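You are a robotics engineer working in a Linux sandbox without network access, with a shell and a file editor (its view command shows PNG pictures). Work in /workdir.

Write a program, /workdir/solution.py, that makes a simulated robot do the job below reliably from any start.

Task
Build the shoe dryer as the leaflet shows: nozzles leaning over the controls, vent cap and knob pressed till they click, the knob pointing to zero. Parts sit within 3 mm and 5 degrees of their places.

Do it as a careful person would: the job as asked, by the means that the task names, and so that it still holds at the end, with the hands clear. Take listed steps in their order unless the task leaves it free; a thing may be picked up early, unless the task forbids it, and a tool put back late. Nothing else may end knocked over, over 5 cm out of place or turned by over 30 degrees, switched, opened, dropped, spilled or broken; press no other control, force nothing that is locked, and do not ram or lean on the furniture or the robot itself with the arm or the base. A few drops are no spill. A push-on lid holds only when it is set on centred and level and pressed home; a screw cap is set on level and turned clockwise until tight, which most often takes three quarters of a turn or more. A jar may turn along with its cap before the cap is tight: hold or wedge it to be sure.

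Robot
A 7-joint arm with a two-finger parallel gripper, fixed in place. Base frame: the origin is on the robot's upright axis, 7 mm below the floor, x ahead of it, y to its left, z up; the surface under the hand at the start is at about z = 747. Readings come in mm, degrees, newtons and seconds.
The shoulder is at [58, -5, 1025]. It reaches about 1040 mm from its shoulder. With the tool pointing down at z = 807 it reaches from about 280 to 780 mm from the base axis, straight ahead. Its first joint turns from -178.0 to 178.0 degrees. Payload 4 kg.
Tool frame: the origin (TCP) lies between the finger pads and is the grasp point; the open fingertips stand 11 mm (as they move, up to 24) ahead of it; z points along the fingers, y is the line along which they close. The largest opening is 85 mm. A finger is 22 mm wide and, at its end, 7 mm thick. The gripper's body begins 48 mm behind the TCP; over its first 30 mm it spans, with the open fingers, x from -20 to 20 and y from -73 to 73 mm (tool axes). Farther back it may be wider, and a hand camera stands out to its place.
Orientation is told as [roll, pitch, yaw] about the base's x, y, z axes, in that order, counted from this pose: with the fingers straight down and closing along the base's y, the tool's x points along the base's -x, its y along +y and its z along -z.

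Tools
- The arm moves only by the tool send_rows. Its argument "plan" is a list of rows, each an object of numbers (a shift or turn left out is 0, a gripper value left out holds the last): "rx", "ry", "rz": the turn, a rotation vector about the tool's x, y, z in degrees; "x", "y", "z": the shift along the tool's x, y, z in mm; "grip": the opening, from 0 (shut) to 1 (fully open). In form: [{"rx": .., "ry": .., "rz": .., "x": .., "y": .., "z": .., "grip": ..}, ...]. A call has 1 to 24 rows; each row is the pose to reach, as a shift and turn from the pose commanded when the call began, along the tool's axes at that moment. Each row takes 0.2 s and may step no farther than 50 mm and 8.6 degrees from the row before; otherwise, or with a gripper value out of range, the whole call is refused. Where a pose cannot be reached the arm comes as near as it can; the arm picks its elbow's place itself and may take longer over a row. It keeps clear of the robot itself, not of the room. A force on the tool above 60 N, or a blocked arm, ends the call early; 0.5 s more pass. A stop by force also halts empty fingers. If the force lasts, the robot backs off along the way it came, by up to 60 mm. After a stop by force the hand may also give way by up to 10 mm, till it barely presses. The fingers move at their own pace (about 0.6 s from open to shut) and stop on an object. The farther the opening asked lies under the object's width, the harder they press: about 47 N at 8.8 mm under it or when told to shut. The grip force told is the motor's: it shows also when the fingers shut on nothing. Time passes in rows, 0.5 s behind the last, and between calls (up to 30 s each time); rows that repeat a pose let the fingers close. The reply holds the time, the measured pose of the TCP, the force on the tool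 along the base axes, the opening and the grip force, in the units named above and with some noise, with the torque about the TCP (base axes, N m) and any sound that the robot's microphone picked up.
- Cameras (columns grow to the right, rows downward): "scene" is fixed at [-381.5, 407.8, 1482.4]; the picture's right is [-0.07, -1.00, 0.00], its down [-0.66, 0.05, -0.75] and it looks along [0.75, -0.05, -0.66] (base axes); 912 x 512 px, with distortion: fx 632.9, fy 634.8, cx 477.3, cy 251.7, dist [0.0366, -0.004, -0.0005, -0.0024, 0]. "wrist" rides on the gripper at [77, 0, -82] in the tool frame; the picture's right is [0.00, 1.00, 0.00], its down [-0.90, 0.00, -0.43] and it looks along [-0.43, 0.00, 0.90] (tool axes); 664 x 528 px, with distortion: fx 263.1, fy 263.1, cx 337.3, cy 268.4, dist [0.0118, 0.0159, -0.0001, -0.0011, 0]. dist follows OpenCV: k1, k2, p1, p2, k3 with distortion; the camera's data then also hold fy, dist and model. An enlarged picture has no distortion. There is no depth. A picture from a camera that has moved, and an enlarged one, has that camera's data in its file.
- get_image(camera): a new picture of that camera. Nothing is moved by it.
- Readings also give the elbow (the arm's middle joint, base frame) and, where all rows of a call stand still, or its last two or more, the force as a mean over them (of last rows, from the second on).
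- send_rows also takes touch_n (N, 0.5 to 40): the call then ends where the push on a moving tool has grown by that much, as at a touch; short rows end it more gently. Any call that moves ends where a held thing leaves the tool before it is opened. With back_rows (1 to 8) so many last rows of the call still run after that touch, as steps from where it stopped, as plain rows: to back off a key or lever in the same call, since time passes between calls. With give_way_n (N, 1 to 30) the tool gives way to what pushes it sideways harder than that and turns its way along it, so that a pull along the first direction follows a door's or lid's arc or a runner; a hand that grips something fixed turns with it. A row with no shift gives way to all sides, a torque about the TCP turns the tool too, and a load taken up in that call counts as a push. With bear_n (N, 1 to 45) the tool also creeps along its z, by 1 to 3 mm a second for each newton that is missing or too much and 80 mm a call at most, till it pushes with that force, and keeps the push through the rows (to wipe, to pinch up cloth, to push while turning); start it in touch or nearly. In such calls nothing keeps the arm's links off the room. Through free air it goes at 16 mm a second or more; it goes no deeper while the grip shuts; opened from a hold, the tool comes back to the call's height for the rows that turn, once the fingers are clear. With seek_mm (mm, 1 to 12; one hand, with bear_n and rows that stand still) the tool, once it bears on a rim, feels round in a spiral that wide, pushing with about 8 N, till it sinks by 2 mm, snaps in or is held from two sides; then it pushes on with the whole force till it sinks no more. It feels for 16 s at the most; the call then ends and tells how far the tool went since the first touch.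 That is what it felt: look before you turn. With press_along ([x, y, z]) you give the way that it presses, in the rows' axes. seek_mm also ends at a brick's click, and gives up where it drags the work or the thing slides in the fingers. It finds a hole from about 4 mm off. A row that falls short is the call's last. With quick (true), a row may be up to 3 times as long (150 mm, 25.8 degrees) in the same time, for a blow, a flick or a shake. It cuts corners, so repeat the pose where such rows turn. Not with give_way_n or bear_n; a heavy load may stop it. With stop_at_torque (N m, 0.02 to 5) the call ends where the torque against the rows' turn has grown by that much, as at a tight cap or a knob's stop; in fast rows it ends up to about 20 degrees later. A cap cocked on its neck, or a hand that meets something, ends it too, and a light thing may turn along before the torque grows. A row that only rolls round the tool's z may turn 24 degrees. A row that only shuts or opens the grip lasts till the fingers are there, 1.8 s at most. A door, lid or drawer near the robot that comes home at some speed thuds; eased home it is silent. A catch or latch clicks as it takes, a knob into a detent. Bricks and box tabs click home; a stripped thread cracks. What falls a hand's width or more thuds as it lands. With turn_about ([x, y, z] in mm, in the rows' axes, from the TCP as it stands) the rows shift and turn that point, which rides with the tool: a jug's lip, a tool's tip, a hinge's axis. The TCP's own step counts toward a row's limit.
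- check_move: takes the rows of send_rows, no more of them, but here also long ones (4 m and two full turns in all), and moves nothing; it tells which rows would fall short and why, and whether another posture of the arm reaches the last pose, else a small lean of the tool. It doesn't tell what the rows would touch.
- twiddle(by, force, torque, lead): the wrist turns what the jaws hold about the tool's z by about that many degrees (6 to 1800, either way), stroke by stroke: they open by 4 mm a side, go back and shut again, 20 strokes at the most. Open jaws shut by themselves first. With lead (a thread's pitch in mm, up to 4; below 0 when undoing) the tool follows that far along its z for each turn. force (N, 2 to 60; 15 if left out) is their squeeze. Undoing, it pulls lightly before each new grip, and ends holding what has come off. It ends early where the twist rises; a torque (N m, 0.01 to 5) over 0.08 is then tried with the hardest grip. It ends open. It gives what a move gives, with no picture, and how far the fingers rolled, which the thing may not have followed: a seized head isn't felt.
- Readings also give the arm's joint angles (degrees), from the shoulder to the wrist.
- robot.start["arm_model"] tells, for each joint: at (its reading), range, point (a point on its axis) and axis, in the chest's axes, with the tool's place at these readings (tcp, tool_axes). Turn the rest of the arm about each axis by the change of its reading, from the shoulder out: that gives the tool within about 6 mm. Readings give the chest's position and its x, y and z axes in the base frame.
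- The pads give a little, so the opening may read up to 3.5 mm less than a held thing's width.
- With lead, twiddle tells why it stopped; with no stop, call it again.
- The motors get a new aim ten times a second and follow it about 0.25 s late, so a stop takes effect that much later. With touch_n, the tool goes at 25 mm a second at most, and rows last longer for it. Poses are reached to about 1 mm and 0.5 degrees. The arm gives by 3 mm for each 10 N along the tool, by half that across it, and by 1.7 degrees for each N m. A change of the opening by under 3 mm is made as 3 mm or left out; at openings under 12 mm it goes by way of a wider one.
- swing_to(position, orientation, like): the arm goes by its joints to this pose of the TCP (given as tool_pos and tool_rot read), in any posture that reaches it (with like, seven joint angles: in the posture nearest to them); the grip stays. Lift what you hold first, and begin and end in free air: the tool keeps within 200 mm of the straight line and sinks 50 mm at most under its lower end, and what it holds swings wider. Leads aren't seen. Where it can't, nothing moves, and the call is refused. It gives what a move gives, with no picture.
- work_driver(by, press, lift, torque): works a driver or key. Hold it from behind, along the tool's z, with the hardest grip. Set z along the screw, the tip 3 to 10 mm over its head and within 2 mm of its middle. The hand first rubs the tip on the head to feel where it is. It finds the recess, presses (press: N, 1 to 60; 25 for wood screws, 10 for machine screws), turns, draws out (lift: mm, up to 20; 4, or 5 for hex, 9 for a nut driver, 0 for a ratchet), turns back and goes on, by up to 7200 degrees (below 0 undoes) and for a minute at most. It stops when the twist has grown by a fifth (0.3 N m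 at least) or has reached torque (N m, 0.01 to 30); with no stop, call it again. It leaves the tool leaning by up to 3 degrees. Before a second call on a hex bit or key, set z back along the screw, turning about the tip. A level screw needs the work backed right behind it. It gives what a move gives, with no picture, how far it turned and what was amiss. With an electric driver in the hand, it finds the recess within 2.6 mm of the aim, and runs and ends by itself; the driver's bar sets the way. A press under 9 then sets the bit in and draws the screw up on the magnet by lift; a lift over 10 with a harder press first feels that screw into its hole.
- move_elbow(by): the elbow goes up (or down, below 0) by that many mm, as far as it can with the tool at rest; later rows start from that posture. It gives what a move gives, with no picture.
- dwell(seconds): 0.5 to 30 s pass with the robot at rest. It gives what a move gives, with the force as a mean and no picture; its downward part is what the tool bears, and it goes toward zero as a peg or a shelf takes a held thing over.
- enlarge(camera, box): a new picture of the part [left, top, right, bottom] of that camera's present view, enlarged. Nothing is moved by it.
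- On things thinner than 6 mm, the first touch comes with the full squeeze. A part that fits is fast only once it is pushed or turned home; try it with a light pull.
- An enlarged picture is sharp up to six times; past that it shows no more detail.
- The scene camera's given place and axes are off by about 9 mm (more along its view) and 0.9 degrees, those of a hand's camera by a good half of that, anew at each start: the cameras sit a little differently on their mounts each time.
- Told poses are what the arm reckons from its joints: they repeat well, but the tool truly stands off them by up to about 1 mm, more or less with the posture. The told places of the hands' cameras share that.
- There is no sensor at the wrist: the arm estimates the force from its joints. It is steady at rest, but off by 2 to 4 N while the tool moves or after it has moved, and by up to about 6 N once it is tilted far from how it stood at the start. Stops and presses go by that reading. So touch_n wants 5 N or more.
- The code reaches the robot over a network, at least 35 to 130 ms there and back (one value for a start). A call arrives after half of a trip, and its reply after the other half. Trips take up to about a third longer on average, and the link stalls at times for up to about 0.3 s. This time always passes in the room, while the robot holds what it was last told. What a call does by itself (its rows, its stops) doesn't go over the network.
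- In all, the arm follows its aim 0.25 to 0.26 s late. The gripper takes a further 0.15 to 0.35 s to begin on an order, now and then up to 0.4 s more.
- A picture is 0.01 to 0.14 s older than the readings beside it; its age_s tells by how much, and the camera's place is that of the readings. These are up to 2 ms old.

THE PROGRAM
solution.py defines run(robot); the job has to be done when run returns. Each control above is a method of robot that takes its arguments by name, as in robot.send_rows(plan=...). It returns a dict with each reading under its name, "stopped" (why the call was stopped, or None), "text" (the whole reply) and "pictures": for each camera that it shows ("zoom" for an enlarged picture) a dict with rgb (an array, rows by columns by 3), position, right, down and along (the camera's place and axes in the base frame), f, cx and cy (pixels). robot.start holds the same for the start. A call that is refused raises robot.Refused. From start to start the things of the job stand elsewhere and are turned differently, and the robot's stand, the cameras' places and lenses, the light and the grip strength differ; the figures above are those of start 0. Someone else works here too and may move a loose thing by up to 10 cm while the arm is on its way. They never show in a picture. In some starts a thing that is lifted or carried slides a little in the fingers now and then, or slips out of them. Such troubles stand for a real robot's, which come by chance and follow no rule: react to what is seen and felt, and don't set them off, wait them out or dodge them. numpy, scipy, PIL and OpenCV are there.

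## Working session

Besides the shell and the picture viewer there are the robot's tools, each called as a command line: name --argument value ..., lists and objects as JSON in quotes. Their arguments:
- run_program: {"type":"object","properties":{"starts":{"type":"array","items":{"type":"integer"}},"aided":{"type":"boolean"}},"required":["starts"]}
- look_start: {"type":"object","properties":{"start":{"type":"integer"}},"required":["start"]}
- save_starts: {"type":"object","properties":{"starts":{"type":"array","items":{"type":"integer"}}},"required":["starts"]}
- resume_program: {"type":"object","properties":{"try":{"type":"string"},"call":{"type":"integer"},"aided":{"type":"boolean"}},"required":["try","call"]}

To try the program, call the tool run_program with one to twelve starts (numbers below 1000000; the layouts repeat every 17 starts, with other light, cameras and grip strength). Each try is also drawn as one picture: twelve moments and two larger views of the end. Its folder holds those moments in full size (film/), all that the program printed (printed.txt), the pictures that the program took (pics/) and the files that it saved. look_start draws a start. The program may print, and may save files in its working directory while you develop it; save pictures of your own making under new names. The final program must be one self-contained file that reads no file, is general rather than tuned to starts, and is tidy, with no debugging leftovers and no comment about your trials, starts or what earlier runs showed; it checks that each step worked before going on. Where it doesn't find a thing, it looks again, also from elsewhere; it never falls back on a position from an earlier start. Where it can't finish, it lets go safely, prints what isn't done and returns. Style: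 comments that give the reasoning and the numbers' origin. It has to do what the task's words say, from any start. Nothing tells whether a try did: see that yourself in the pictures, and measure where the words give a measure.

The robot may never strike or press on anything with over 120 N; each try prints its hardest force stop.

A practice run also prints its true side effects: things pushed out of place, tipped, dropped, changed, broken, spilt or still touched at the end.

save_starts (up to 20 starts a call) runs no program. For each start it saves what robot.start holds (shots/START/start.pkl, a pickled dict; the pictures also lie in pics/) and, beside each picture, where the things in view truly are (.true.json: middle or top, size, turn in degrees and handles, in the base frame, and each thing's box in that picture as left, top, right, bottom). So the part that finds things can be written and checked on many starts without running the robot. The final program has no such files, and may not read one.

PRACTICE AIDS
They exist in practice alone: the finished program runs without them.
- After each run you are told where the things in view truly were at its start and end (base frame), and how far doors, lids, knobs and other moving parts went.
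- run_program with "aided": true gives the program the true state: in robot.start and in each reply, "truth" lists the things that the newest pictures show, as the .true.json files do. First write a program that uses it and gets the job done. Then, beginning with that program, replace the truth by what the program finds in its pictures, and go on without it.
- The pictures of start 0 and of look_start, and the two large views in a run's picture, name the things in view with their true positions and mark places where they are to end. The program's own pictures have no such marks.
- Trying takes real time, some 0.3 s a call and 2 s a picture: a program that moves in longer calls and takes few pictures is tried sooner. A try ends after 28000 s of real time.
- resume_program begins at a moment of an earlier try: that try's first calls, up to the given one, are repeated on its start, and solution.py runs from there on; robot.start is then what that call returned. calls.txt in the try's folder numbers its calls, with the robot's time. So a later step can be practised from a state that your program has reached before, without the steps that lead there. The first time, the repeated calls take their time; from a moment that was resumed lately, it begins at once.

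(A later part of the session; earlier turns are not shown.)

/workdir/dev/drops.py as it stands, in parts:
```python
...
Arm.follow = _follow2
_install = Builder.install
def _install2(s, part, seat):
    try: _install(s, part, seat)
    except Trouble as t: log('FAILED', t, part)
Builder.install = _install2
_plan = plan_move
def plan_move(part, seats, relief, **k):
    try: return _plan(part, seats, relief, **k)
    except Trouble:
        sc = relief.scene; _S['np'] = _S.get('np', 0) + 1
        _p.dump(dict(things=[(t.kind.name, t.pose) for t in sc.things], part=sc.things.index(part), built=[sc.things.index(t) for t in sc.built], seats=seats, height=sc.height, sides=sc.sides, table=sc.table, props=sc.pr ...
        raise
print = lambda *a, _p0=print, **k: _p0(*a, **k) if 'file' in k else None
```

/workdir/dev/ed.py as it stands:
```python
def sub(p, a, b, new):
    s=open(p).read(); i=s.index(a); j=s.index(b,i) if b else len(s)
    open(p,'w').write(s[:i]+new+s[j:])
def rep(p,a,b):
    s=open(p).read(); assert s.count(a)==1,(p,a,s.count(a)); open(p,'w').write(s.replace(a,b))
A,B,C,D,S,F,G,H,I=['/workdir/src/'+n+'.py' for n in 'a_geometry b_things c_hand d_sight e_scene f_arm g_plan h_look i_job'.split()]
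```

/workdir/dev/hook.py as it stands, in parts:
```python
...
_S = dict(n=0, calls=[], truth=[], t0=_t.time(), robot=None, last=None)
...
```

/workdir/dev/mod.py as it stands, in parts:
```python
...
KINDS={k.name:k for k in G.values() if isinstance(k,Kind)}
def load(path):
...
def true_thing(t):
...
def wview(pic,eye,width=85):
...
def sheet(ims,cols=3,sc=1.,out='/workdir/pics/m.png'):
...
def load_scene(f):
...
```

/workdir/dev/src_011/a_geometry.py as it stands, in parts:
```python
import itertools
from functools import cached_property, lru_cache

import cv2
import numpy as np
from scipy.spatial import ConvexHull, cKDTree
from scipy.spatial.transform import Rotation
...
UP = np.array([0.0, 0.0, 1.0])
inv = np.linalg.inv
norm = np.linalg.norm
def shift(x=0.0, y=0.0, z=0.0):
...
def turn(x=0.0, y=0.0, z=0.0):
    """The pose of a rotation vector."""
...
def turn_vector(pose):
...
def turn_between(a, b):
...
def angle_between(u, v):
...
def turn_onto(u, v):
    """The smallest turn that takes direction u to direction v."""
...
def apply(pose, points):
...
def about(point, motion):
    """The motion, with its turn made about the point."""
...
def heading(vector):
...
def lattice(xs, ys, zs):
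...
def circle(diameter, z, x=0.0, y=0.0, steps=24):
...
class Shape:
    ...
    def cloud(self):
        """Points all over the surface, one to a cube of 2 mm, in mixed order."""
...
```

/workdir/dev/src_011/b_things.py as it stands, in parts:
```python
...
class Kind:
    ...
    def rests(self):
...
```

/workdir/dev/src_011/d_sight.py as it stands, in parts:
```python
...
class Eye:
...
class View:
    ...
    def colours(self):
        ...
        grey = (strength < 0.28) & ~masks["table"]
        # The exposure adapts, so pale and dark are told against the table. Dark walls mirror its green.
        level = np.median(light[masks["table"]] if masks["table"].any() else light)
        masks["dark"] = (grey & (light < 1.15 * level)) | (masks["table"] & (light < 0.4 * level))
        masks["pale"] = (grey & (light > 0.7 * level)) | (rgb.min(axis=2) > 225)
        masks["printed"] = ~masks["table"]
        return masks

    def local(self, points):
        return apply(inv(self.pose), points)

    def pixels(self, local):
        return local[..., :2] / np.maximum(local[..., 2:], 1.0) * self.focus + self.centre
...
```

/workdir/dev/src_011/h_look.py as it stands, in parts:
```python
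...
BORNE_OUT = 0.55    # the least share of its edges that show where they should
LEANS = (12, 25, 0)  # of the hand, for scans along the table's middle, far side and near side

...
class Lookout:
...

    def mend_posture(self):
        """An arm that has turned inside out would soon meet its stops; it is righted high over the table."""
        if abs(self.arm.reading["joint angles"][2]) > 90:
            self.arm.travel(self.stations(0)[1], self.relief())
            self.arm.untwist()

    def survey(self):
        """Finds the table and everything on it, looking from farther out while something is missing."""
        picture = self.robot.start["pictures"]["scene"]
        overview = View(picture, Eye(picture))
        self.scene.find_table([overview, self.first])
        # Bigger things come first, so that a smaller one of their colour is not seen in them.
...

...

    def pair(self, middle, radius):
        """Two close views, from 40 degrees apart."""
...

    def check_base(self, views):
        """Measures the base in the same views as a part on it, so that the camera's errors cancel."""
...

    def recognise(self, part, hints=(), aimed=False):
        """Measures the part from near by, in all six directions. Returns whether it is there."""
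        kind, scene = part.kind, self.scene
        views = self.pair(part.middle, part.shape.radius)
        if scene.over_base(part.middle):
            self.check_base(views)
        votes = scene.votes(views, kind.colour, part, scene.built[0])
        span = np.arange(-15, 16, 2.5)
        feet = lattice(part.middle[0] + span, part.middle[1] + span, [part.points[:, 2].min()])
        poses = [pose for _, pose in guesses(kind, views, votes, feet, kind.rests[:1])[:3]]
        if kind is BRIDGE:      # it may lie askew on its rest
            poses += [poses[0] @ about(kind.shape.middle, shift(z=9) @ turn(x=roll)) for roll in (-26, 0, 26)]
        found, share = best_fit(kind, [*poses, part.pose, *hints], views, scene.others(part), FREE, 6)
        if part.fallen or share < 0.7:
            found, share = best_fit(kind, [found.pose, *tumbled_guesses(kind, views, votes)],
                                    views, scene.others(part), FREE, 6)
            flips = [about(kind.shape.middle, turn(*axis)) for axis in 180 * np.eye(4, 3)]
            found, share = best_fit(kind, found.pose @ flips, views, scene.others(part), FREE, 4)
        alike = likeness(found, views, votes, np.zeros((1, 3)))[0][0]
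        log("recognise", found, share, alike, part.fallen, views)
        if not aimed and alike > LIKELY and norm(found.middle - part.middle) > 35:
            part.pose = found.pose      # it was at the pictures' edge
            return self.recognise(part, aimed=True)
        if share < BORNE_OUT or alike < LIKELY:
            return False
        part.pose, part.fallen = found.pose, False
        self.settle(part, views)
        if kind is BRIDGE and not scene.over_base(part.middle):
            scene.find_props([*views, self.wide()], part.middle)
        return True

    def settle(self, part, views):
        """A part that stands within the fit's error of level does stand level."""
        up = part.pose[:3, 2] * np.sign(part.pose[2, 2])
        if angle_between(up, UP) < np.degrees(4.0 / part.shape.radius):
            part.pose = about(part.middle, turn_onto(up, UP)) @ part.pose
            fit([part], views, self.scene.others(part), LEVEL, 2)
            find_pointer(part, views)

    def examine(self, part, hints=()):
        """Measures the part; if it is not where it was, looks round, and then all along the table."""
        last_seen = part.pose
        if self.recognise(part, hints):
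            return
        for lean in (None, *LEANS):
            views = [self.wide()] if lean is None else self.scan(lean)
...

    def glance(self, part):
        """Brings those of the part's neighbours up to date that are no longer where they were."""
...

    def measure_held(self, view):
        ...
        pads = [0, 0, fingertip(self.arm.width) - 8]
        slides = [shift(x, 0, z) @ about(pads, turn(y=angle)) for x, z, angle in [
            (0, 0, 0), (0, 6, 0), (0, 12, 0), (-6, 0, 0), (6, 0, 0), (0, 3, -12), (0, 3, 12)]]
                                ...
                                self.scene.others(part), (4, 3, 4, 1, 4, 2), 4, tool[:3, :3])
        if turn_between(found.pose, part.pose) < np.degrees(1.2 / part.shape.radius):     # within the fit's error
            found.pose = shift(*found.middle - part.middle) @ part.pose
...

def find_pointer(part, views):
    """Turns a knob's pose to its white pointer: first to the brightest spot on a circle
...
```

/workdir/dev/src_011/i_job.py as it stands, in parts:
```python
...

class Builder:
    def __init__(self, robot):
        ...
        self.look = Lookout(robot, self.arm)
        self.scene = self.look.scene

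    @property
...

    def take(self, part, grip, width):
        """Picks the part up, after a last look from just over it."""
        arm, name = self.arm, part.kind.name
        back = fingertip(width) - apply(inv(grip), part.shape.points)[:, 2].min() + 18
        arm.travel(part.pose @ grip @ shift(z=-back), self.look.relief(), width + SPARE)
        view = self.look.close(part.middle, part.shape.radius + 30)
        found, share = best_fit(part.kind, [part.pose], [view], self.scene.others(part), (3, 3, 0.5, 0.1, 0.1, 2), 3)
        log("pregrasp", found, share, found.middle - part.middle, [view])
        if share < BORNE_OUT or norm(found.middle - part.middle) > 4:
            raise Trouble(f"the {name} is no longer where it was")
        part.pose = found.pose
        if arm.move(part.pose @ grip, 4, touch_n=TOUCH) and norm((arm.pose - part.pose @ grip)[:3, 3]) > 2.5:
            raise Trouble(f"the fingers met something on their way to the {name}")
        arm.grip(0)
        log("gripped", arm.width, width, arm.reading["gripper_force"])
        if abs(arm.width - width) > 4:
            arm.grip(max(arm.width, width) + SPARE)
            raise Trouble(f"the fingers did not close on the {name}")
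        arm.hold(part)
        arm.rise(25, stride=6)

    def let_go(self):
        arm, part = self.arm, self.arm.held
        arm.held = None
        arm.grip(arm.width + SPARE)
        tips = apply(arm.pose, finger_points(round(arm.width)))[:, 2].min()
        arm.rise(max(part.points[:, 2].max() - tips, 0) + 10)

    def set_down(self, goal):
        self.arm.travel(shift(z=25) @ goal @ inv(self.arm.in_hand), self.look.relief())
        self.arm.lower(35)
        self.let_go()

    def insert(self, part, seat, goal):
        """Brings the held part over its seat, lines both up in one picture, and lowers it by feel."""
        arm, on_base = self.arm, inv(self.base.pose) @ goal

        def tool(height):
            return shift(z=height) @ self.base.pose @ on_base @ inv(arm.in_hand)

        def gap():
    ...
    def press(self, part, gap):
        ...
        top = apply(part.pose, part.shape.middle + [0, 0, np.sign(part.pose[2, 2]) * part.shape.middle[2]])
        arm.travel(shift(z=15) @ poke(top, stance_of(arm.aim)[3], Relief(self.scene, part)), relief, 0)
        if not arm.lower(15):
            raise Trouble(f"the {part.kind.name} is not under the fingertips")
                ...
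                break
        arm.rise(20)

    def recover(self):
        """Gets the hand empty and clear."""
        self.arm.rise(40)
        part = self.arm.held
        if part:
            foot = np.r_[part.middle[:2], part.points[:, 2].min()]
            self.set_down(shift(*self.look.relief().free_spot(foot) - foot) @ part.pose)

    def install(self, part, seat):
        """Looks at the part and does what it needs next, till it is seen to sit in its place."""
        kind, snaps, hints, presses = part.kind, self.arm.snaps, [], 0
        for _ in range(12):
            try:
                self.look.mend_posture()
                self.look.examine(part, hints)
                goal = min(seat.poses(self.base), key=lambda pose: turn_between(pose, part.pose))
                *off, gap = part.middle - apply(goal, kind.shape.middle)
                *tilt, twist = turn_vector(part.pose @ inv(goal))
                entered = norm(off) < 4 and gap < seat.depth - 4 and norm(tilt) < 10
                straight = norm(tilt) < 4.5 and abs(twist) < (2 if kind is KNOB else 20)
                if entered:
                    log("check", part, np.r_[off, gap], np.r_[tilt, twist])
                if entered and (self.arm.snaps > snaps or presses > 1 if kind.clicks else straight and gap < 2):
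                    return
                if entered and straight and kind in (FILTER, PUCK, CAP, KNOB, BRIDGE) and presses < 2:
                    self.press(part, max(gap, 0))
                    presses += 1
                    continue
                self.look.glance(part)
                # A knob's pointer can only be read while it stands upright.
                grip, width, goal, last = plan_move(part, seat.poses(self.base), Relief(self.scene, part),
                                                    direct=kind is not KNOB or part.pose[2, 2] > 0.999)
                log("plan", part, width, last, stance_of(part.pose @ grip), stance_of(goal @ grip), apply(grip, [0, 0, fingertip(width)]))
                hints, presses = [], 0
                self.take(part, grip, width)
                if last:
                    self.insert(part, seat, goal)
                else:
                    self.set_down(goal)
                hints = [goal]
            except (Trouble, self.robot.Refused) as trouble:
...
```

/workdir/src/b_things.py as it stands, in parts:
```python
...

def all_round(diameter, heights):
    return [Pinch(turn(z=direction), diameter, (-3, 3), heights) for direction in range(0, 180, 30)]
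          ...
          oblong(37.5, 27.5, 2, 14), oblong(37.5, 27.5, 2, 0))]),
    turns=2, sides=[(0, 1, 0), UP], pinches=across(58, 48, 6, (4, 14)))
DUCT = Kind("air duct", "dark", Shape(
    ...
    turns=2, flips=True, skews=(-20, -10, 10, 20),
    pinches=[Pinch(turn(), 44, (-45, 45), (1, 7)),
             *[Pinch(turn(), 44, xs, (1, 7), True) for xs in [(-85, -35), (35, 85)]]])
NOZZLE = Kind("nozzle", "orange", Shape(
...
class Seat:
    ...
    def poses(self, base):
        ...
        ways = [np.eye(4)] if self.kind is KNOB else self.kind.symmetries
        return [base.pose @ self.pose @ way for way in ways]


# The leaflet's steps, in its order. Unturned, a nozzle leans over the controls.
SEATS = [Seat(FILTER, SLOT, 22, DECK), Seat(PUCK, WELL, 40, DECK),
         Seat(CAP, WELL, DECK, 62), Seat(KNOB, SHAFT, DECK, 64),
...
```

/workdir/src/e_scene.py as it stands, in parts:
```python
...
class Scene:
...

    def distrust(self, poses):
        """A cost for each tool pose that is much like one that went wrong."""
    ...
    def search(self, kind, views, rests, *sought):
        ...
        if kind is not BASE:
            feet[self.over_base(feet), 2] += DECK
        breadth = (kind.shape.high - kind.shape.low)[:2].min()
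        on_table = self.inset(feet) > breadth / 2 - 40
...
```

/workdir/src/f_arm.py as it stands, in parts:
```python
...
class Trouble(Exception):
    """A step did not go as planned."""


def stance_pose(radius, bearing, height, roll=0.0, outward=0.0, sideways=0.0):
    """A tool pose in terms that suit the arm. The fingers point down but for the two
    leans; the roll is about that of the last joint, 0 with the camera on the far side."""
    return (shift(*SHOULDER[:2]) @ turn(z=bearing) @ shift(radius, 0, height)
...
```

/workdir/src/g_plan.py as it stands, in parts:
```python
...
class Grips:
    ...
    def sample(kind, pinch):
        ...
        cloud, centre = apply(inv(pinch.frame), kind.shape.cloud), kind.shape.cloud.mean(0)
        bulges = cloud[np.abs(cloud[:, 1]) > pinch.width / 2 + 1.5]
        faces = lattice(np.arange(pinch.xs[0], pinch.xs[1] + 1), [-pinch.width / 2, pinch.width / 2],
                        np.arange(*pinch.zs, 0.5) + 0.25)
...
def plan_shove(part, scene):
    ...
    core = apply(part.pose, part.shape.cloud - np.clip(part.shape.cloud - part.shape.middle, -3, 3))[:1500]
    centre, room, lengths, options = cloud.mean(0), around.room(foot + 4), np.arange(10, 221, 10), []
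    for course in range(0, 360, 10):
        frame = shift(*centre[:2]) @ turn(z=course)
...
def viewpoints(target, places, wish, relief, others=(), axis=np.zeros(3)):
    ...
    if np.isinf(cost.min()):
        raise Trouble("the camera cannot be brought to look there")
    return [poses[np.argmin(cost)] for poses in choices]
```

```bash
cd /workdir && PYTHONPATH=dev python - <<'EOF'
from ed import *
rep(D,'''        # The exposure adapts, so pale and dark are told against the table. Dark walls mirror its green.
        level = np.median(light[masks["table"]] if masks["table"].any() else light)
''','''        # The exposure adapts, so pale and dark are told against the table, or else against
        # the base, which is 1.7 times as light. Dark walls mirror the table's green.
        level = np.median(light[masks["table"]]) if masks["table"].mean() > 0.2 else np.median(light) / 1.7
''')
rep(D,'''        masks["printed"] = ~masks["table"]
''','''        masks["printed"] = ~masks["table"]
        # The white mesh within the filter's green frame counts as green too.
        framed = cv2.morphologyEx(masks["green"].astype(np.uint8), cv2.MORPH_OPEN, np.ones((2, 2)))
        for outline in cv2.findContours(framed, cv2.RETR_EXTERNAL, cv2.CHAIN_APPROX_SIMPLE)[0]:
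            cv2.fillConvexPoly(framed, cv2.convexHull(outline), 1)
        masks["green"] |= (framed > 0) & masks["pale"]
''')
sub(H,'    def mend_posture(self):','    def survey(self):','''    def mend_posture(self):
        """An arm that has turned inside out would soon meet its stops; it is righted high over the table."""
        arm, joints = self.arm, self.arm.reading["joint angles"]
        if abs(joints[2]) > 90 or abs(joints[4]) > 120 or joints[5] < -25:
            with suppress(Trouble):
                arm.travel(self.stations(0)[1], self.relief())
            _, bearing, height, roll, _, _ = stance_of(arm.pose)
            if height > self.scene.height + 300:
                arm.swing([bearing, 20, 0, 60, 0, 90, roll])

''')
rep(A,'import itertools\n','import itertools\nfrom contextlib import suppress\n')
sub(H,'    def pair(self','    def check_base(','''    def views_from(self, places, middle, radius, axis=np.zeros(3)):
        relief, wish = self.relief(), (np.clip(stance_of(self.arm.aim)[3], -90, 90), 0, 0)
        others = [thing for thing in self.scene.things if norm((thing.middle - middle)[:2]) > 25]
        views = []
        for pose in sorted(viewpoints(middle, places, wish, relief, others, axis),
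                           key=lambda pose: norm(pose[:3, 3] - self.arm.aim[:3, 3])):
            self.arm.travel(pose, relief, OPENING)
            views.append(self.close(middle, radius))
        return views

    def pair(self, part):
        """Two close views, from 40 degrees apart; wider ones of a part that has fallen."""
        distance = 210 + 1.1 * part.shape.radius
        places = [(side * 0.36 * distance, -0.2 * distance, distance) for side in (-1, 1)]
        return self.views_from(places, part.middle, part.shape.radius + (80 if part.fallen else 50))

''')
sub(H,'    def recognise(self','    def glance(self','''    def recognise(self, part, hints=(), aimed=False):
        """Measures the part from near by, in all six directions. Returns whether it is there."""
        kind, scene, others = part.kind, self.scene, self.scene.others(part)
        views = self.pair(part)
        if scene.over_base(part.middle):
            self.check_base(views)
        votes = scene.votes(views, kind.colour, part, scene.built[0])
        span = np.arange(-15, 16, 2.5)
        feet = lattice(part.middle[0] + span, part.middle[1] + span, [part.points[:, 2].min()])
        poses = [pose for _, pose in guesses(kind, views, votes, feet, kind.rests[:1])[:3]]
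        if kind is BRIDGE:      # it may lie askew on its rest
            poses += [poses[0] @ about(kind.shape.middle, shift(z=9) @ turn(x=roll)) for roll in (-26, 0, 26)]
        found, share = best_fit(kind, [part.pose, *hints, *poses], views, others, FREE, 6)
        if part.fallen or share < 0.7:
            poses = [found.pose, *tumbled_guesses(kind, views, votes)]
            poses += [pose for _, pose in scene.search(kind, views, kind.rests, part, scene.built[0])[:8]]
            found, share = best_fit(kind, poses, views, others, FREE, 6)
            flips = [about(kind.shape.middle, turn(*axis)) for axis in 180 * np.eye(4, 3)]
            found, share = best_fit(kind, found.pose @ flips, views, others, FREE, 4)
        alike = likeness(found, views, votes, np.zeros((1, 3)))[0][0]
        log("recognise", found, share, alike, part.fallen, views)
        if alike < LIKELY or found.middle[2] < scene.height - 10:
            return False
        if not aimed and norm(found.middle - part.middle) > 35:
            part.pose = found.pose      # it was at the pictures' edge
            return self.recognise(part, aimed=True)
        if share < BORNE_OUT or found.points[:, 2].min() < scene.height - 6:
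            return False
        part.pose, part.fallen = found.pose, False
        self.settle(part, views)
        if kind is BRIDGE and not scene.over_base(part.middle):
            scene.find_props([*views, self.wide()], part.middle)
        return True

    def settle(self, part, views):
        """Adds to the fit what edges cannot tell: which end is up, and that what seems level is level."""
        kind, others = part.kind, self.scene.others(part)
        if kind.pattern is not None:
            lying = kind is not FILTER and abs(part.pose[2, 2]) < 0.6
            end_on = self.views_from([(0, -20, 210)], part.middle, 50, part.pose[:3, 2]) if lying else []
            find_top(part, [*views, *end_on])
        up = part.pose[:3, 2] * np.sign(part.pose[2, 2])
        if angle_between(up, UP) < np.degrees(4.0 / part.shape.radius):
            part.pose = about(part.middle, turn_onto(up, UP)) @ part.pose
            fit([part], views, others, LEVEL, 2)
            find_pointer(part, views)
        elif kind.turns > 2:    # a round part is turned about its axis so that one of its pinches is level
            part.pose = part.pose @ turn(z=heading(part.pose[2]) + 90)
        part.pose = shift(z=max(self.scene.height - part.points[:, 2].min(), 0)) @ part.pose

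    def examine(self, part, hints=()):
        """Measures the part; if it is not where it was, looks round, and then all along the table."""
        last_seen = part.pose
        if self.recognise(part, hints):
            return
        for lean in (None, *LEANS):
            views = [self.wide()] if lean is None else self.scan(lean)
            found = self.scene.search(part.kind, views, part.kind.rests, part, self.scene.built[0])
            tried = []
            # It is most likely to be near where it was.
            for score, pose in sorted(found, key=lambda guess: norm((guess[1] - last_seen)[:3, 3]) / 1500 - guess[0]):
                if score > LIKELY and len(tried) < 3 and all(norm(pose[:3, 3] - at) > 50 for at in tried):
                    tried.append(pose[:3, 3])
                    part.pose = pose
                    log("candidate", part, score, views)
                    with suppress(OutOfSight):
                        if self.recognise(part):
                            return
        part.pose = last_seen
        raise Trouble(f"the {part.kind.name} is nowhere to be seen")

''')
rep(H,'''        if self.recognise(part, hints):
            return
        for lean''','''        with suppress(OutOfSight):
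            if self.recognise(part, hints):
                return
        for lean''')
rep(F,'''    """A step did not go as planned."""
''','''    """A step did not go as planned."""


class OutOfSight(Trouble):
    """The camera cannot be brought to look at a place."""
''')
rep(G,'raise Trouble("the camera cannot','raise OutOfSight("the camera cannot')
sub(H,'        slides = [shift','        if turn_between(found.pose, part.pose)','''        poses = [tool @ shift(x, 0, z) @ about(pads, turn(y=angle)) @ self.arm.in_hand for x, z, angle in [
            (0, 0, 0), (0, 4, 0), (0, 10, 0), (-6, 0, 0), (6, 0, 0), (0, 3, -12), (0, 3, 12)]]
        (found, share), slid = (best_fit(part.kind, some, [view], self.scene.others(part),
                                         (4, 3, 4, 1, 4, 2), 4, tool[:3, :3]) for some in (poses[:2], poses[2:]))
        if share < 0.85 and slid[1] > share + 0.1:      # one view alone is easily misread
            found, share = slid
''')
rep(H,'''def find_pointer(part, views):''','''def find_top(part, views):
    """Turns the part's pose over if its pattern shows at the wrong end. A running median
    along the pattern's line keeps the edge of a shadow, and drops dots and strokes."""
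    kind, strengths = part.kind, []
    for pose in (part.pose, part.pose @ kind.flip):
        points, seen = apply(pose, kind.pattern), []
        for view in views:
            sight = (view.pose[:3, 3] - points[0]) @ pose[:3, :3]
            if (abs(sight[1]) if kind is FILTER else sight[2]) > 0.5 * norm(sight):
                light = view.read(view.tone, view.local(points)).mean(1)
                seen.append(np.std(light - median_filter(light, 19)))
        strengths.append(max(seen, default=PLAIN))
    log("top", part, np.array(strengths), views)
    if strengths[1] > strengths[0]:
        part.pose = part.pose @ kind.flip


def find_pointer(part, views):''')
rep(H,'LEANS = (12','PLAIN = 0.06        # a patterned face varies by more than this in log brightness, a plain one by less\nLEANS = (12')
rep(A,'from scipy.spatial import C','from scipy.ndimage import median_filter\nfrom scipy.spatial import C')

sub(I,'    def take(self','    def insert(self','''    def take(self, part, grip, width):
        """Picks the part up, after a last look from just over it."""
        arm, name = self.arm, part.kind.name
        arm.travel(backed_off(part.pose @ grip, width, part), self.look.relief(), width + SPARE)
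        view = self.look.close(part.middle, part.shape.radius + 30)
        found, share = best_fit(part.kind, [part.pose], [view], self.scene.others(part), (3, 3, 0.5, 0.1, 0.1, 2), 3)
        log("pregrasp", found, share, found.middle - part.middle, [view])
        if share < BORNE_OUT or norm(found.middle - part.middle) > 4:
            raise Trouble(f"the {name} is no longer where it was")
        part.pose = found.pose
        if arm.move(part.pose @ grip, 4, touch_n=TOUCH) and norm((arm.pose - part.pose @ grip)[:3, 3]) > 2.5:
            raise Trouble(f"the fingers met something on their way to the {name}")
        arm.grip(width - 12)    # full force from 8.8 mm under the width, and the pads give by some more
        log("gripped", arm.width, width, arm.reading["gripper_force"])
        if abs(arm.width - width) > 4:
            arm.grip(max(arm.width, width) + SPARE)
            raise Trouble(f"the fingers did not close on the {name}")
        arm.hold(part)
        arm.rise(20, stride=6)

    def let_go(self):
        arm, part, width = self.arm, self.arm.held, self.arm.width
        arm.held = None
        arm.grip(width + SPARE)
        arm.move(backed_off(arm.pose, width, part), 10)

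    def set_down(self, goal):
        self.arm.travel(shift(z=20) @ goal @ inv(self.arm.in_hand), self.look.relief())
        self.arm.lower(30)
        self.let_go()

    def shove(self, part):
        """Pushes the part out of a tight spot."""
        arm = self.arm
        first, last = plan_shove(part, self.scene)
        log("nudge", part, stance_of(first), (last - first)[:3, 3])
        arm.travel(shift(z=40) @ first, self.look.relief(), 0)
        if arm.move(first, 4, touch_n=TOUCH) and norm((arm.pose - first)[:3, 3]) > 4:
            raise Trouble(f"the fingers met something on their way to the {part.kind.name}")
        arm.move(last, 5, touch_n=TOUCH)
        part.pose, part.fallen = shift(*0.85 * (arm.pose - first)[:2, 3]) @ part.pose, True
        arm.move(line(arm.pose, first, 10)[0])
        arm.rise(40)

''')
rep(I,'''class Builder:''','''def backed_off(tool, width, part):
    """The tool's pose, drawn back along the fingers till their tips are 18 mm from the part."""
    return tool @ shift(z=apply(inv(tool), part.points)[:, 2].min() - fingertip(width) - 18)


class Builder:''')
rep(I,'''        arm.travel(shift(z=15) @ poke(top, stance_of(arm.aim)[3], Relief(self.scene, part)), relief, 0)
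''','''        over = shift(z=15) @ poke(top, stance_of(arm.aim)[3], Relief(self.scene, part))
        arm.travel(over, relief, 0)
''')
rep(I,'''                break
        arm.rise(20)
''','''                break
        arm.move(over, 10)
''')
sub(I,'    def recover(self):',None,'''    def recover(self):
        """Gets the hand empty and clear."""
        arm = self.arm
        with suppress(Trouble):
            arm.move(shift(z=40) @ arm.pose, 10)
        self.look.mend_posture()
        if arm.held:
            foot = np.r_[arm.held.middle[:2], arm.held.points[:, 2].min()]
            self.set_down(shift(*self.look.relief().free_spot(foot) - foot) @ arm.held.pose)

    def judge(self, part, seat):
        """Whether the part has entered the seat, whether it is straight, and how far it is from home."""
        goal = min(seat.poses(self.base), key=lambda pose: turn_between(pose, part.pose))
        *off, gap = part.middle - apply(goal, part.shape.middle)
        *tilt, twist = turn_vector(part.pose @ inv(goal))
        entered = norm(off) < 4 and gap < seat.depth - 4 and norm(tilt) < 10
        if entered:
            log("check", part, np.r_[off, gap], np.r_[tilt, twist])
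        return entered, norm(tilt) < 4.5 and abs(twist) < (2 if part.kind is KNOB else 20), gap

    def install(self, part, seats):
        """Looks at the part and does what it needs next, till it is seen to sit in one of the seats.
        Returns that seat."""
        kind, scene, snaps = part.kind, self.scene, self.arm.snaps
        hints, presses, troubled, scene.mishaps = [], 0, False, []
        for _ in range(ROUNDS):
            try:
                if troubled:
                    self.recover()
                    troubled = False
                if part.fallen:
                    part.pose = shift(z=scene.ground(part.middle) - part.points[:, 2].min()) @ part.pose
                self.look.mend_posture()
                self.look.examine(part, hints)
                seat = min(seats, key=lambda seat: seat.distance(self.base, part))
                entered, straight, gap = self.judge(part, seat)
                if entered and (self.arm.snaps > snaps or presses > 1 if kind.clicks else straight and gap < 2):
                    return seat
                if entered and straight and kind in (FILTER, PUCK, CAP, KNOB, BRIDGE) and presses < 2:
                    self.press(part, max(gap, 0))
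                    presses += 1
                    continue
                self.look.glance(part)
                hints, presses = [], 0
                # A knob's pointer can only be read while it stands upright.
                plan = plan_move(part, seat.poses(self.base), Relief(scene, part),
                                 direct=kind is not KNOB or part.pose[2, 2] > 0.999)
                if not plan:
                    self.shove(part)
                    continue
                grip, width, goal, last = plan
                log("plan", part, width, last, stance_of(part.pose @ grip), stance_of(goal @ grip), apply(grip, [0, 0, fingertip(width)]))
                self.take(part, grip, width)
                if last:
                    self.insert(part, seat, goal)
                else:
                    self.set_down(goal)
                hints = [goal]
            except (Trouble, self.robot.Refused) as trouble:
                log("TROUBLE", trouble)
                print(f"Trying again: {trouble}.")
                troubled = True
                if not part.fallen:
                    scene.mishaps.append(self.arm.target)
        raise Trouble(f"the {kind.name} could not be fitted")

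    def build(self):
        self.look.survey()
        while self.empty:
            seats = [seat for seat in self.empty if seat.kind is self.empty[0].kind]
            part = min(self.look.loose(seats[0].kind), key=lambda part: seats[0].distance(self.base, part))
            self.empty.remove(self.install(part, seats))
            self.scene.built.append(part)

    def withdraw(self):
        """Leaves the hand empty and high over the table."""
        if self.scene.built:
            self.recover()
            self.arm.travel(self.look.stations(0)[1], self.look.relief(), OPENING)


def run(robot):
    builder = Builder(robot)
    for step in (builder.build, builder.withdraw):
        try:
            step()
        except (Trouble, robot.Refused) as trouble:
            print(f"Giving up: {trouble}.")
    missing = ", ".join(seat.kind.name for seat in builder.empty)
    print(f"Not fitted: {missing}." if missing else "The shoe dryer is built.")
''')
rep(I,'''        self.scene = self.look.scene
''','''        self.scene, self.empty = self.look.scene, list(SEATS)
''')
rep(I,'''def backed_off(''','''ROUNDS = 16     # for one part: it takes 3 if all goes well, and 7 if it falls on its head


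def backed_off(''')
rep(B,'''        return [base.pose @ self.pose @ way for way in ways]
''','''        return [base.pose @ self.pose @ way for way in ways]

    def distance(self, base, part):
        return norm((base.pose @ self.pose)[:3, 3] - part.middle)
''')
rep(S,'''    def distrust(self''','''    def ground(self, points):
        """The height of the table or of the base's deck under the points."""
        return self.height + DECK * self.over_base(points)

    def distrust(self''')
rep(S,'''            feet[self.over_base(feet), 2] += DECK
''','''            feet[:, 2] = self.ground(feet)
''')
P='/workdir/dev/drops.py'
sub(P,'_install = Builder',None,'''_install = Builder.install
def _install2(s, part, seats):
    try: return _install(s, part, seats)
    except Trouble as t: log('FAILED', t, part); s.recover(); return seats[0]
Builder.install = _install2
_plan = plan_move
def plan_move(part, seats, relief, **k):
    r = _plan(part, seats, relief, **k)
    if not r:
        sc = relief.scene
        _p.dump(dict(things=[(t.kind.name, t.pose) for t in sc.things], part=sc.things.index(part), built=[sc.things.index(t) for t in sc.built], seats=seats, height=sc.height, sides=sc.sides, table=sc.table, props=sc.props), open(f"noroom{len(_S['calls'])}.pkl", 'wb'))
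    return r
print = lambda *a, _p0=print, **k: _p0(*a, **k) if 'file' in k else None
''')
EOF
cd dev && cat > t9.py <<'EOF'
from mod import *
for f in sys.argv[1:]:
    sc,p,seats=load_scene('/workdir/runs/'+f+'.pkl');t0=time.time()
    if p.kind.turns>2 and abs(p.pose[2,2])<.98: p.pose=p.pose@turn(z=heading(p.pose[2])+90)
    print('==',f,p.kind.name,apply(inv(sc.built[0].pose),p.middle).round(),p.pose[2,:3].round(2))
    for i in range(5):
        r=plan_move(p,seats,Relief(sc,p),direct=p.kind is not KNOB or p.pose[2,2]>.999)
        if r:
            g,w,goal,last=r
            print(w,last,stance_of(p.pose@g).round()[[0,3,4,5]],stance_of(goal@g).round()[[0,3,4,5]],apply(g,[0,0,fingertip(w)]).round(1),goal[2,:3].round(2),round(time.time()-t0,1))
            p.pose=goal
            if last: break
        else:
            try: a,b=plan_shove(p,sc)
            except Trouble as t: print(t);break
            B=inv(sc.built[0].pose);print('shove',(B@a)[:3,3].round(),(B@b)[:3,3].round(),stance_of(a).round(),round(time.time()-t0,1));p.pose=shift(*.85*(b-a)[:2,3])@p.pose
EOF
python t9.py 011_start12/noroom147 011_start12/noroom379 011_start12/noroom396 011_start3/noroom231 011_start3/noroom517 011_start3/noroom663 011_start3/noroom764
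```

```text
== 011_start12/noroom147 timer knob [-188.   89.   14.] [-0.   -1.    0.08]
30 False [644.  -1.   4.  -0.] [555.  86.  -0.   0.] [0.  3.5 8.2] [ 0. -1.  0.] 4.2
30 False [556. -96.  -5. -45.] [554. -93.   2.  45.] [ 0.   4.9 11.8] [0. 0. 1.] 8.0
30 True [555.  26.  -0.   0.] [483. -53.  -0.   0.] [-0.  -0.   1.8] [-0. -0.  1.] 8.2
== 011_start12/noroom379 duct bridge [-16.  -8.  72.] [0.01 0.09 1.  ]
shove [-135.  -22.   95.] [-96. -20.  95.] [527.  24. 840. -14.  19.  -5.] 6.8
shove [136.  -8.  95.] [ 27. -14.  95.] [532.  -6. 840.  16.  19.   5.] 11.7
44 True [ 538. -105.   -9.  -13.] [560.  93.  -1.  15.] [46.9  0.  -2.3] [-0. -0.  1.] 15.9
== 011_start12/noroom396 duct bridge [-16.  -7.  71.] [0.   0.09 1.  ]
shove [104.  -7.  95.] [ 56. -18.  95.] [528.  -2. 840.  22.  19.   8.] 4.8
44 True [535.  74.  -9. -13.] [568.  80.  -3. -15.] [71.1 -0.   3.1] [0. 0. 1.] 8.9
== 011_start3/noroom231 air filter [-150.  -33.   15.] [-0.34  0.29 -0.89]
the hand cannot get at the air filter
== 011_start3/noroom517 vent cap [637. 236.   8.] [ 0.   -1.   -0.04]
the hand cannot get at the vent cap
== 011_start3/noroom663 air duct [-163.  -13.   26.] [ 0.32  0.95 -0.04]
the hand cannot get at the air duct
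== 011_start3/noroom764 duct bridge [-49. -97.  11.] [ 0.   -0.42 -0.91]
shove [-168. -105.   26.] [-129. -102.   26.] [445.  79. 767. -19.  -0.   0.] 4.7
the hand cannot get at the duct bridge
```

```bash
cd /workdir/dev && cat >> mod.py <<'EOF'
def topview(sc,p,tools=(),R=170,S=1.4):
    im=np.full((int(2*R*S),int(2*R*S),3),(60,110,60),np.uint8);c=p.middle;L=[]
    for t in sc.things:
        q=apply(t.pose,t.shape.cloud);col=np.array((255,60,60) if t is p else (200,200,200));L.append(np.c_[q,col*(0.45+0.55*np.clip((q[:,2:]-sc.height)/100,0,1))])
    L.append(np.c_[sc.props,np.tile((200,160,60),(len(sc.props),1))])
    for T,w in tools: q=apply(T,box_points(finger_boxes(w),3));L.append(np.c_[q,np.tile((60,60,255),(len(q),1))])
    L=np.vstack(L);L=L[(np.abs(L[:,:2]-c[:2])<R).all(1)];L=L[np.argsort(L[:,2])]
    for x,y,z,*col in L: cv2.circle(im,(int((c[1]-y+R)*S),int((c[0]-x+R)*S)),2,tuple(map(int,col)),-1)
    return im
EOF
python - <<'EOF'
from mod import *
ims=[]
for f in '011_start12/noroom379 011_start3/noroom231 011_start3/noroom663 011_start3/noroom764'.split():
    sc,p,seats=load_scene('/workdir/runs/'+f+'.pkl');ims.append(topview(sc,p))
sheet(ims,4)
EOF
```

```text
(no output)
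```

View /workdir/pics/m.png

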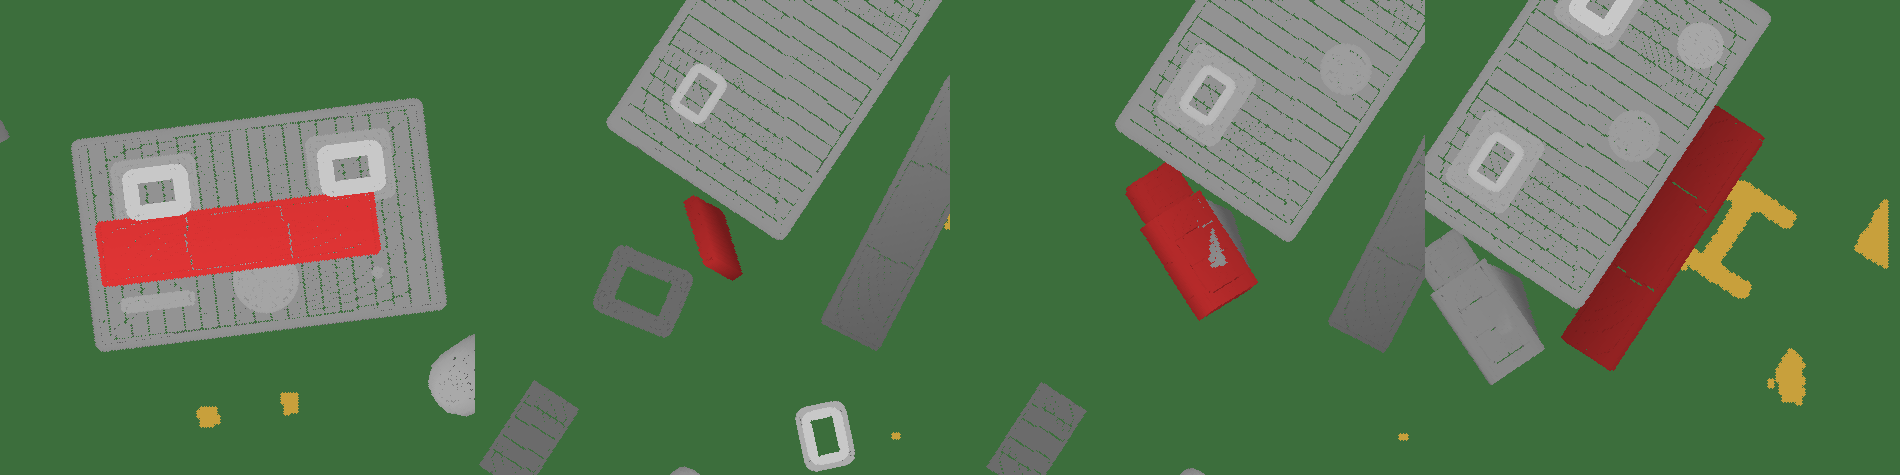

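```bash
cd /workdir && PYTHONPATH=dev python - <<'EOF'
from ed import *
rep(G,"        bulges = cloud[np.abs(cloud[:, 1]) > pinch.width / 2 + 1.5]\n","""        proud = np.abs(cloud[:, 1]) - pinch.width / 2
        bulges = cloud[(proud > 1.5) & (proud < 22)]    # what an opened finger could meet
""")
rep(B,'''def all_round(''','''def end_rails(length, width, heights):
    """Pinches with one finger in a duct's hole."""
    return [Pinch(shift(end * (length - width) / 2) @ turn(z=90), width, (-11, 11), heights, True) for end in (-1, 1)]


def all_round(''')
rep(B,"pinches=across(58, 48, 6, (4, 14)))","pinches=across(58, 48, 6, (4, 14)) + end_rails(58, 10, (4, 14)))")
rep(B,"    pinches=[Pinch(turn(), 44, (-45, 45), (1, 7)),\n","    pinches=[Pinch(turn(), 44, (-45, 45), (1, 7)), *end_rails(197.5, 10, (1, 7)),\n")
rep(G,"""[:1500]
    centre, room""","""[:1500]
    core = core[core[:, 2] > around.top[around.cells(core[:, 0], core[:, 1])]]
    centre, room""")
EOF
cd dev && cat >> mod.py <<'EOF'
def true_scene(s):
    T={}
    for f in glob.glob(f'/workdir/shots/{s}/pics/*.true.json'):
        t=json.load(open(f));t=t if isinstance(t,list) else t['things']
        for x in t:
            if x['name'] in KINDS: T[(x['name'],*x['centre'])]=x
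    sc=Scene();sc.things=[true_thing(t) for t in T.values()];base=[t for t in sc.things if t.kind is BASE][0];sc.height=base.pose[2,3];sc.built=[base]
    P=pickle.load(open(f'/workdir/shots/{s}/start.pkl','rb'))['pictures'];sc.find_table([View(P['scene'],Eye(P['scene'])),wview(P['wrist'],Eye(P['wrist']))])
    return sc,base
def chain(sc,p,seats,tools=None):
    out=[]
    for i in range(7):
        r=plan_move(p,seats,Relief(sc,p),direct=p.kind is not KNOB or p.pose[2,2]>.999)
        if r:
            g,w,goal,last=r;out.append(f"{w:g}:{angle_between((p.pose@g)[:3,2],-UP):.0f}>{angle_between((goal@g)[:3,2],-UP):.0f}");p.pose=goal
            if last: return out
        else:
            try: a,b=plan_shove(p,sc)
            except Trouble as t: break
            out.append(f'shove{norm((b-a)[:2,3]):.0f}');p.pose=shift(*.85*(b-a)[:2,3])@p.pose
    return out+['FAIL']
EOF
cat > t10.py <<'EOF'
from mod import *
seed=int(sys.argv[1]);rng=np.random.default_rng(seed);ims=[]
for it in range(int(sys.argv[2])):
    s=rng.integers(17);sc,base=true_scene(s);n=it%11;p=None
    for i,seat in enumerate(SEATS[:n+1]):
        c=[t for t in sc.things if t.kind is seat.kind and t not in sc.built]
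        if not c: c=[Thing(seat.kind,np.eye(4))];sc.things+=c
        p=c[0]
        if i<n: p.pose=seat.poses(base)[0];sc.built.append(p)
    R=Relief(sc,p);deck=rng.random()<.25
    for k in range(20000):
        ri=rng.integers(len(p.kind.rests));at=apply(base.pose,[rng.uniform(-260,260),rng.uniform(-210,210),0]);at[2]=sc.ground(at)
        if sc.over_base(at)!=deck and k<10000 or sc.inset(at)<50: continue
        pose=shift(*at)@turn(z=rng.uniform(0,360))@p.kind.rests[ri];c=p.shape.cloud[:1500]
        if R.gap(pose,c,R.top)[0]>-1.5 and R.gap(pose,c,R.tight)[0]<-2: break
    p.pose=pose;im=topview(sc,p);t0=time.time();o=chain(sc,p,seat.poses(base))
    print(s,p.kind.name,ri,'deck' if sc.over_base(at) else '',*o,f'{time.time()-t0:.0f}s',flush=True)
    if o[-1]=='FAIL':
        ims.append(im);p.pose=pose;pickle.dump(dict(things=[(t.kind.name, t.pose) for t in sc.things], part=sc.things.index(p), built=[sc.things.index(t) for t in sc.built], seats=seat.poses(base), height=sc.height, sides=sc.sides, table=sc.table, props=sc.props), open(f"/tmp/f{seed}_{len(ims)}.pkl", 'wb'))
if ims: sheet(ims,4,out=f'/workdir/pics/f{seed}.png')
EOF
export OMP_NUM_THREADS=1 OPENBLAS_NUM_THREADS=1; (timeout 560 python t10.py 1 33 > /tmp/o1 2>&1 & timeout 560 python t10.py 2 33 > /tmp/o2 2>&1; wait); paste -d'|' /tmp/o1 /tmp/o2 | column -t -s'|'
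```

```text
bash: column: command not found
```

```bash
paste -d'|' /tmp/o1 /tmp/o2
```

```text
8 air filter 0  8:0>0 1s|14 air filter 0  8:0>0 1s
9 cedar puck 0  34:0>0 1s|13 cedar puck 0 deck 34:0>0 1s
3 vent cap 1 deck 44:30>60 5s|10 vent cap 2  44:0>0 44:45>45 44:45>45 15s
5 timer knob 0  30:0>0 1s|9 timer knob 1  30:30>0 30:45>45 30:0>0 7s
2 drip collar 0  58:0>0 0s|0 drip collar 2  shove59 shove39 shove39 shove39 shove39 shove39 shove39 FAIL 12s
14 drip collar 0  58:0>0 0s|14 drip collar 2  shove69 shove39 shove39 shove39 shove39 shove39 shove39 FAIL 10s
0 air duct 2  33.5:15>15 33.5:30>60 2s|12 air duct 0  33.5:0>0 1s
14 air duct 0  33.5:0>0 0s|0 air duct 1  43.5:0>0 43.5:45>45 43.5:0>0 2s
5 duct bridge 0  44:0>0 3s|1 duct bridge 0  44:0>0 6s
2 nozzle 0  FAIL 6s|2 nozzle 0 deck shove93 46:0>0 46:0>0 9s
5 nozzle 3  33.5:6>6 39.5:67>35 7s|16 nozzle 2  33.5:64>39 39.5:35>66 9s
10 air filter 1  shove59 shove39 shove39 shove39 shove39 shove39 shove39 FAIL 13s|6 air filter 0  8:0>0 0s
2 cedar puck 0 deck 34:0>0 0s|0 cedar puck 0  34:15>15 34:0>0 7s
0 vent cap 0  44:15>15 0s|7 vent cap 1  44:0>0 44:45>45 8s
11 timer knob 0  30:0>0 0s|1 timer knob 2  30:0>0 30:60>30 30:30>60 30:15>15 12s
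8 drip collar 0  58:15>15 0s|1 drip collar 1  FAIL 1s
7 drip collar 0  10:0>0 58:0>0 1s|11 drip collar 0  48:15>15 0s
7 air duct 2 deck 33.5:30>60 43.5:0>0 1s|12 air duct 0 deck 43.5:0>0 0s
1 air duct 1  FAIL 2s|12 air duct 0 deck 43.5:0>0 0s
14 duct bridge 0 deck 44:0>0 0s|9 duct bridge 0  shove39 shove39 shove39 shove39 shove39 shove39 shove39 FAIL 24s
7 nozzle 4  33.5:9>9 39.5:50>56 46:0>0 7s|7 nozzle 2  33.5:43>56 39.5:35>66 7s
1 nozzle 0  46:47>47 46:15>15 4s|13 nozzle 1  shove149 46:27>45 46:0>0 7s
15 air filter 0  8:0>0 0s|4 air filter 0  8:0>0 0s
3 cedar puck 0  34:0>0 0s|13 cedar puck 0  34:0>0 0s
9 vent cap 1 deck 44:33>15 44:45>45 9s|16 vent cap 0  44:15>15 0s
0 timer knob 1  shove103 shove39 shove39 shove39 shove39 shove39 shove39 FAIL 32s|13 timer knob 0  30:15>15 0s
11 drip collar 0  48:0>0 0s|0 drip collar 0  58:15>15 0s
12 drip collar 1  shove39 FAIL 2s|11 drip collar 1  10:60>60 58:30>60 2s
7 air duct 1  43.5:0>0 43.5:45>45 2s|14 air duct 1  FAIL 2s
0 air duct 0  43.5:0>0 0s|12 air duct 0  43.5:15>15 0s
3 duct bridge 0  44:0>0 0s|2 duct bridge 0  44:0>0 0s
1 nozzle 0 deck 46:0>0 0s|7 nozzle 4  39.5:50>56 46:0>0 4s
16 nozzle 0  46:15>15 0s|4 nozzle 4 deck 33.5:6>6 39.5:39>57 7s
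```

```bash
cd /workdir/dev && python - <<'EOF'
from mod import *
ims=[]
for f in sorted(glob.glob('/tmp/f?_*.pkl')):
    sc,p,seats=load_scene(f);R=Relief(sc,p);g=grips_for(p.kind);sp=R.free_spot(p.middle)
    stops=[[np.isfinite(g.effort(shift(*sp)@turn(z=y)@r,R)) for y in range(0,360,30)] for r in p.kind.rests]
    anyr=[np.any(s,0) for s in stops]
    print(f,p.kind.name,'r',norm((p.middle-SHOULDER)[:2]).round(),'take',np.isfinite(g.effort(p.pose,R)).sum(),'spot',norm((sp-SHOULDER)[:2]).round(),heading(sp-SHOULDER).round(),R.room(sc.height+1)[R.cells(sp[0],sp[1])].round(),[[int((a&b).sum()) for b in anyr] for a in anyr][:3],'seat',np.isfinite(g.effort(seats[0],R)).sum())
    ims.append(topview(sc,p,R=220,S=.9))
sheet(ims,5)
EOF
```

```text
/tmp/f1_1.pkl nozzle r 679.0 take 0 spot 550.0 19.0 154.0 [[2706, 668, 0, 186, 127], [668, 2278, 0, 0, 0], [0, 0, 3486, 285, 233]] seat 1027
/tmp/f1_2.pkl air filter r 529.0 take 5 spot 555.0 64.0 80.0 [[1218, 0], [0, 123]] seat 198
/tmp/f1_3.pkl air duct r 817.0 take 0 spot 597.0 40.0 103.0 [[1937, 252, 298], [252, 1002, 0], [298, 0, 1195]] seat 84
/tmp/f1_4.pkl timer knob r 519.0 take 0 spot 544.0 17.0 106.0 [[1116, 0, 0], [0, 326, 0], [0, 0, 1392]] seat 1052
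/tmp/f1_5.pkl drip collar r 625.0 take 0 spot 565.0 -23.0 154.0 [[624, 74, 0], [74, 704, 7], [0, 7, 196]] seat 277
/tmp/f2_1.pkl drip collar r 606.0 take 7 spot 544.0 17.0 106.0 [[488, 2, 0], [2, 542, 0], [0, 0, 184]] seat 310
/tmp/f2_2.pkl drip collar r 437.0 take 66 spot 514.0 77.0 72.0 [[542, 6, 0], [6, 573, 0], [0, 0, 196]] seat 237
/tmp/f2_3.pkl drip collar r 817.0 take 0 spot 597.0 40.0 103.0 [[602, 50, 0], [50, 644, 3], [0, 3, 196]] seat 332
/tmp/f2_4.pkl duct bridge r 733.0 take 0 spot 588.0 72.0 149.0 [[220]] seat 1704
/tmp/f2_5.pkl air duct r 776.0 take 0 spot 577.0 76.0 86.0 [[1347, 61, 90], [61, 818, 0], [90, 0, 1008]] seat 986
```

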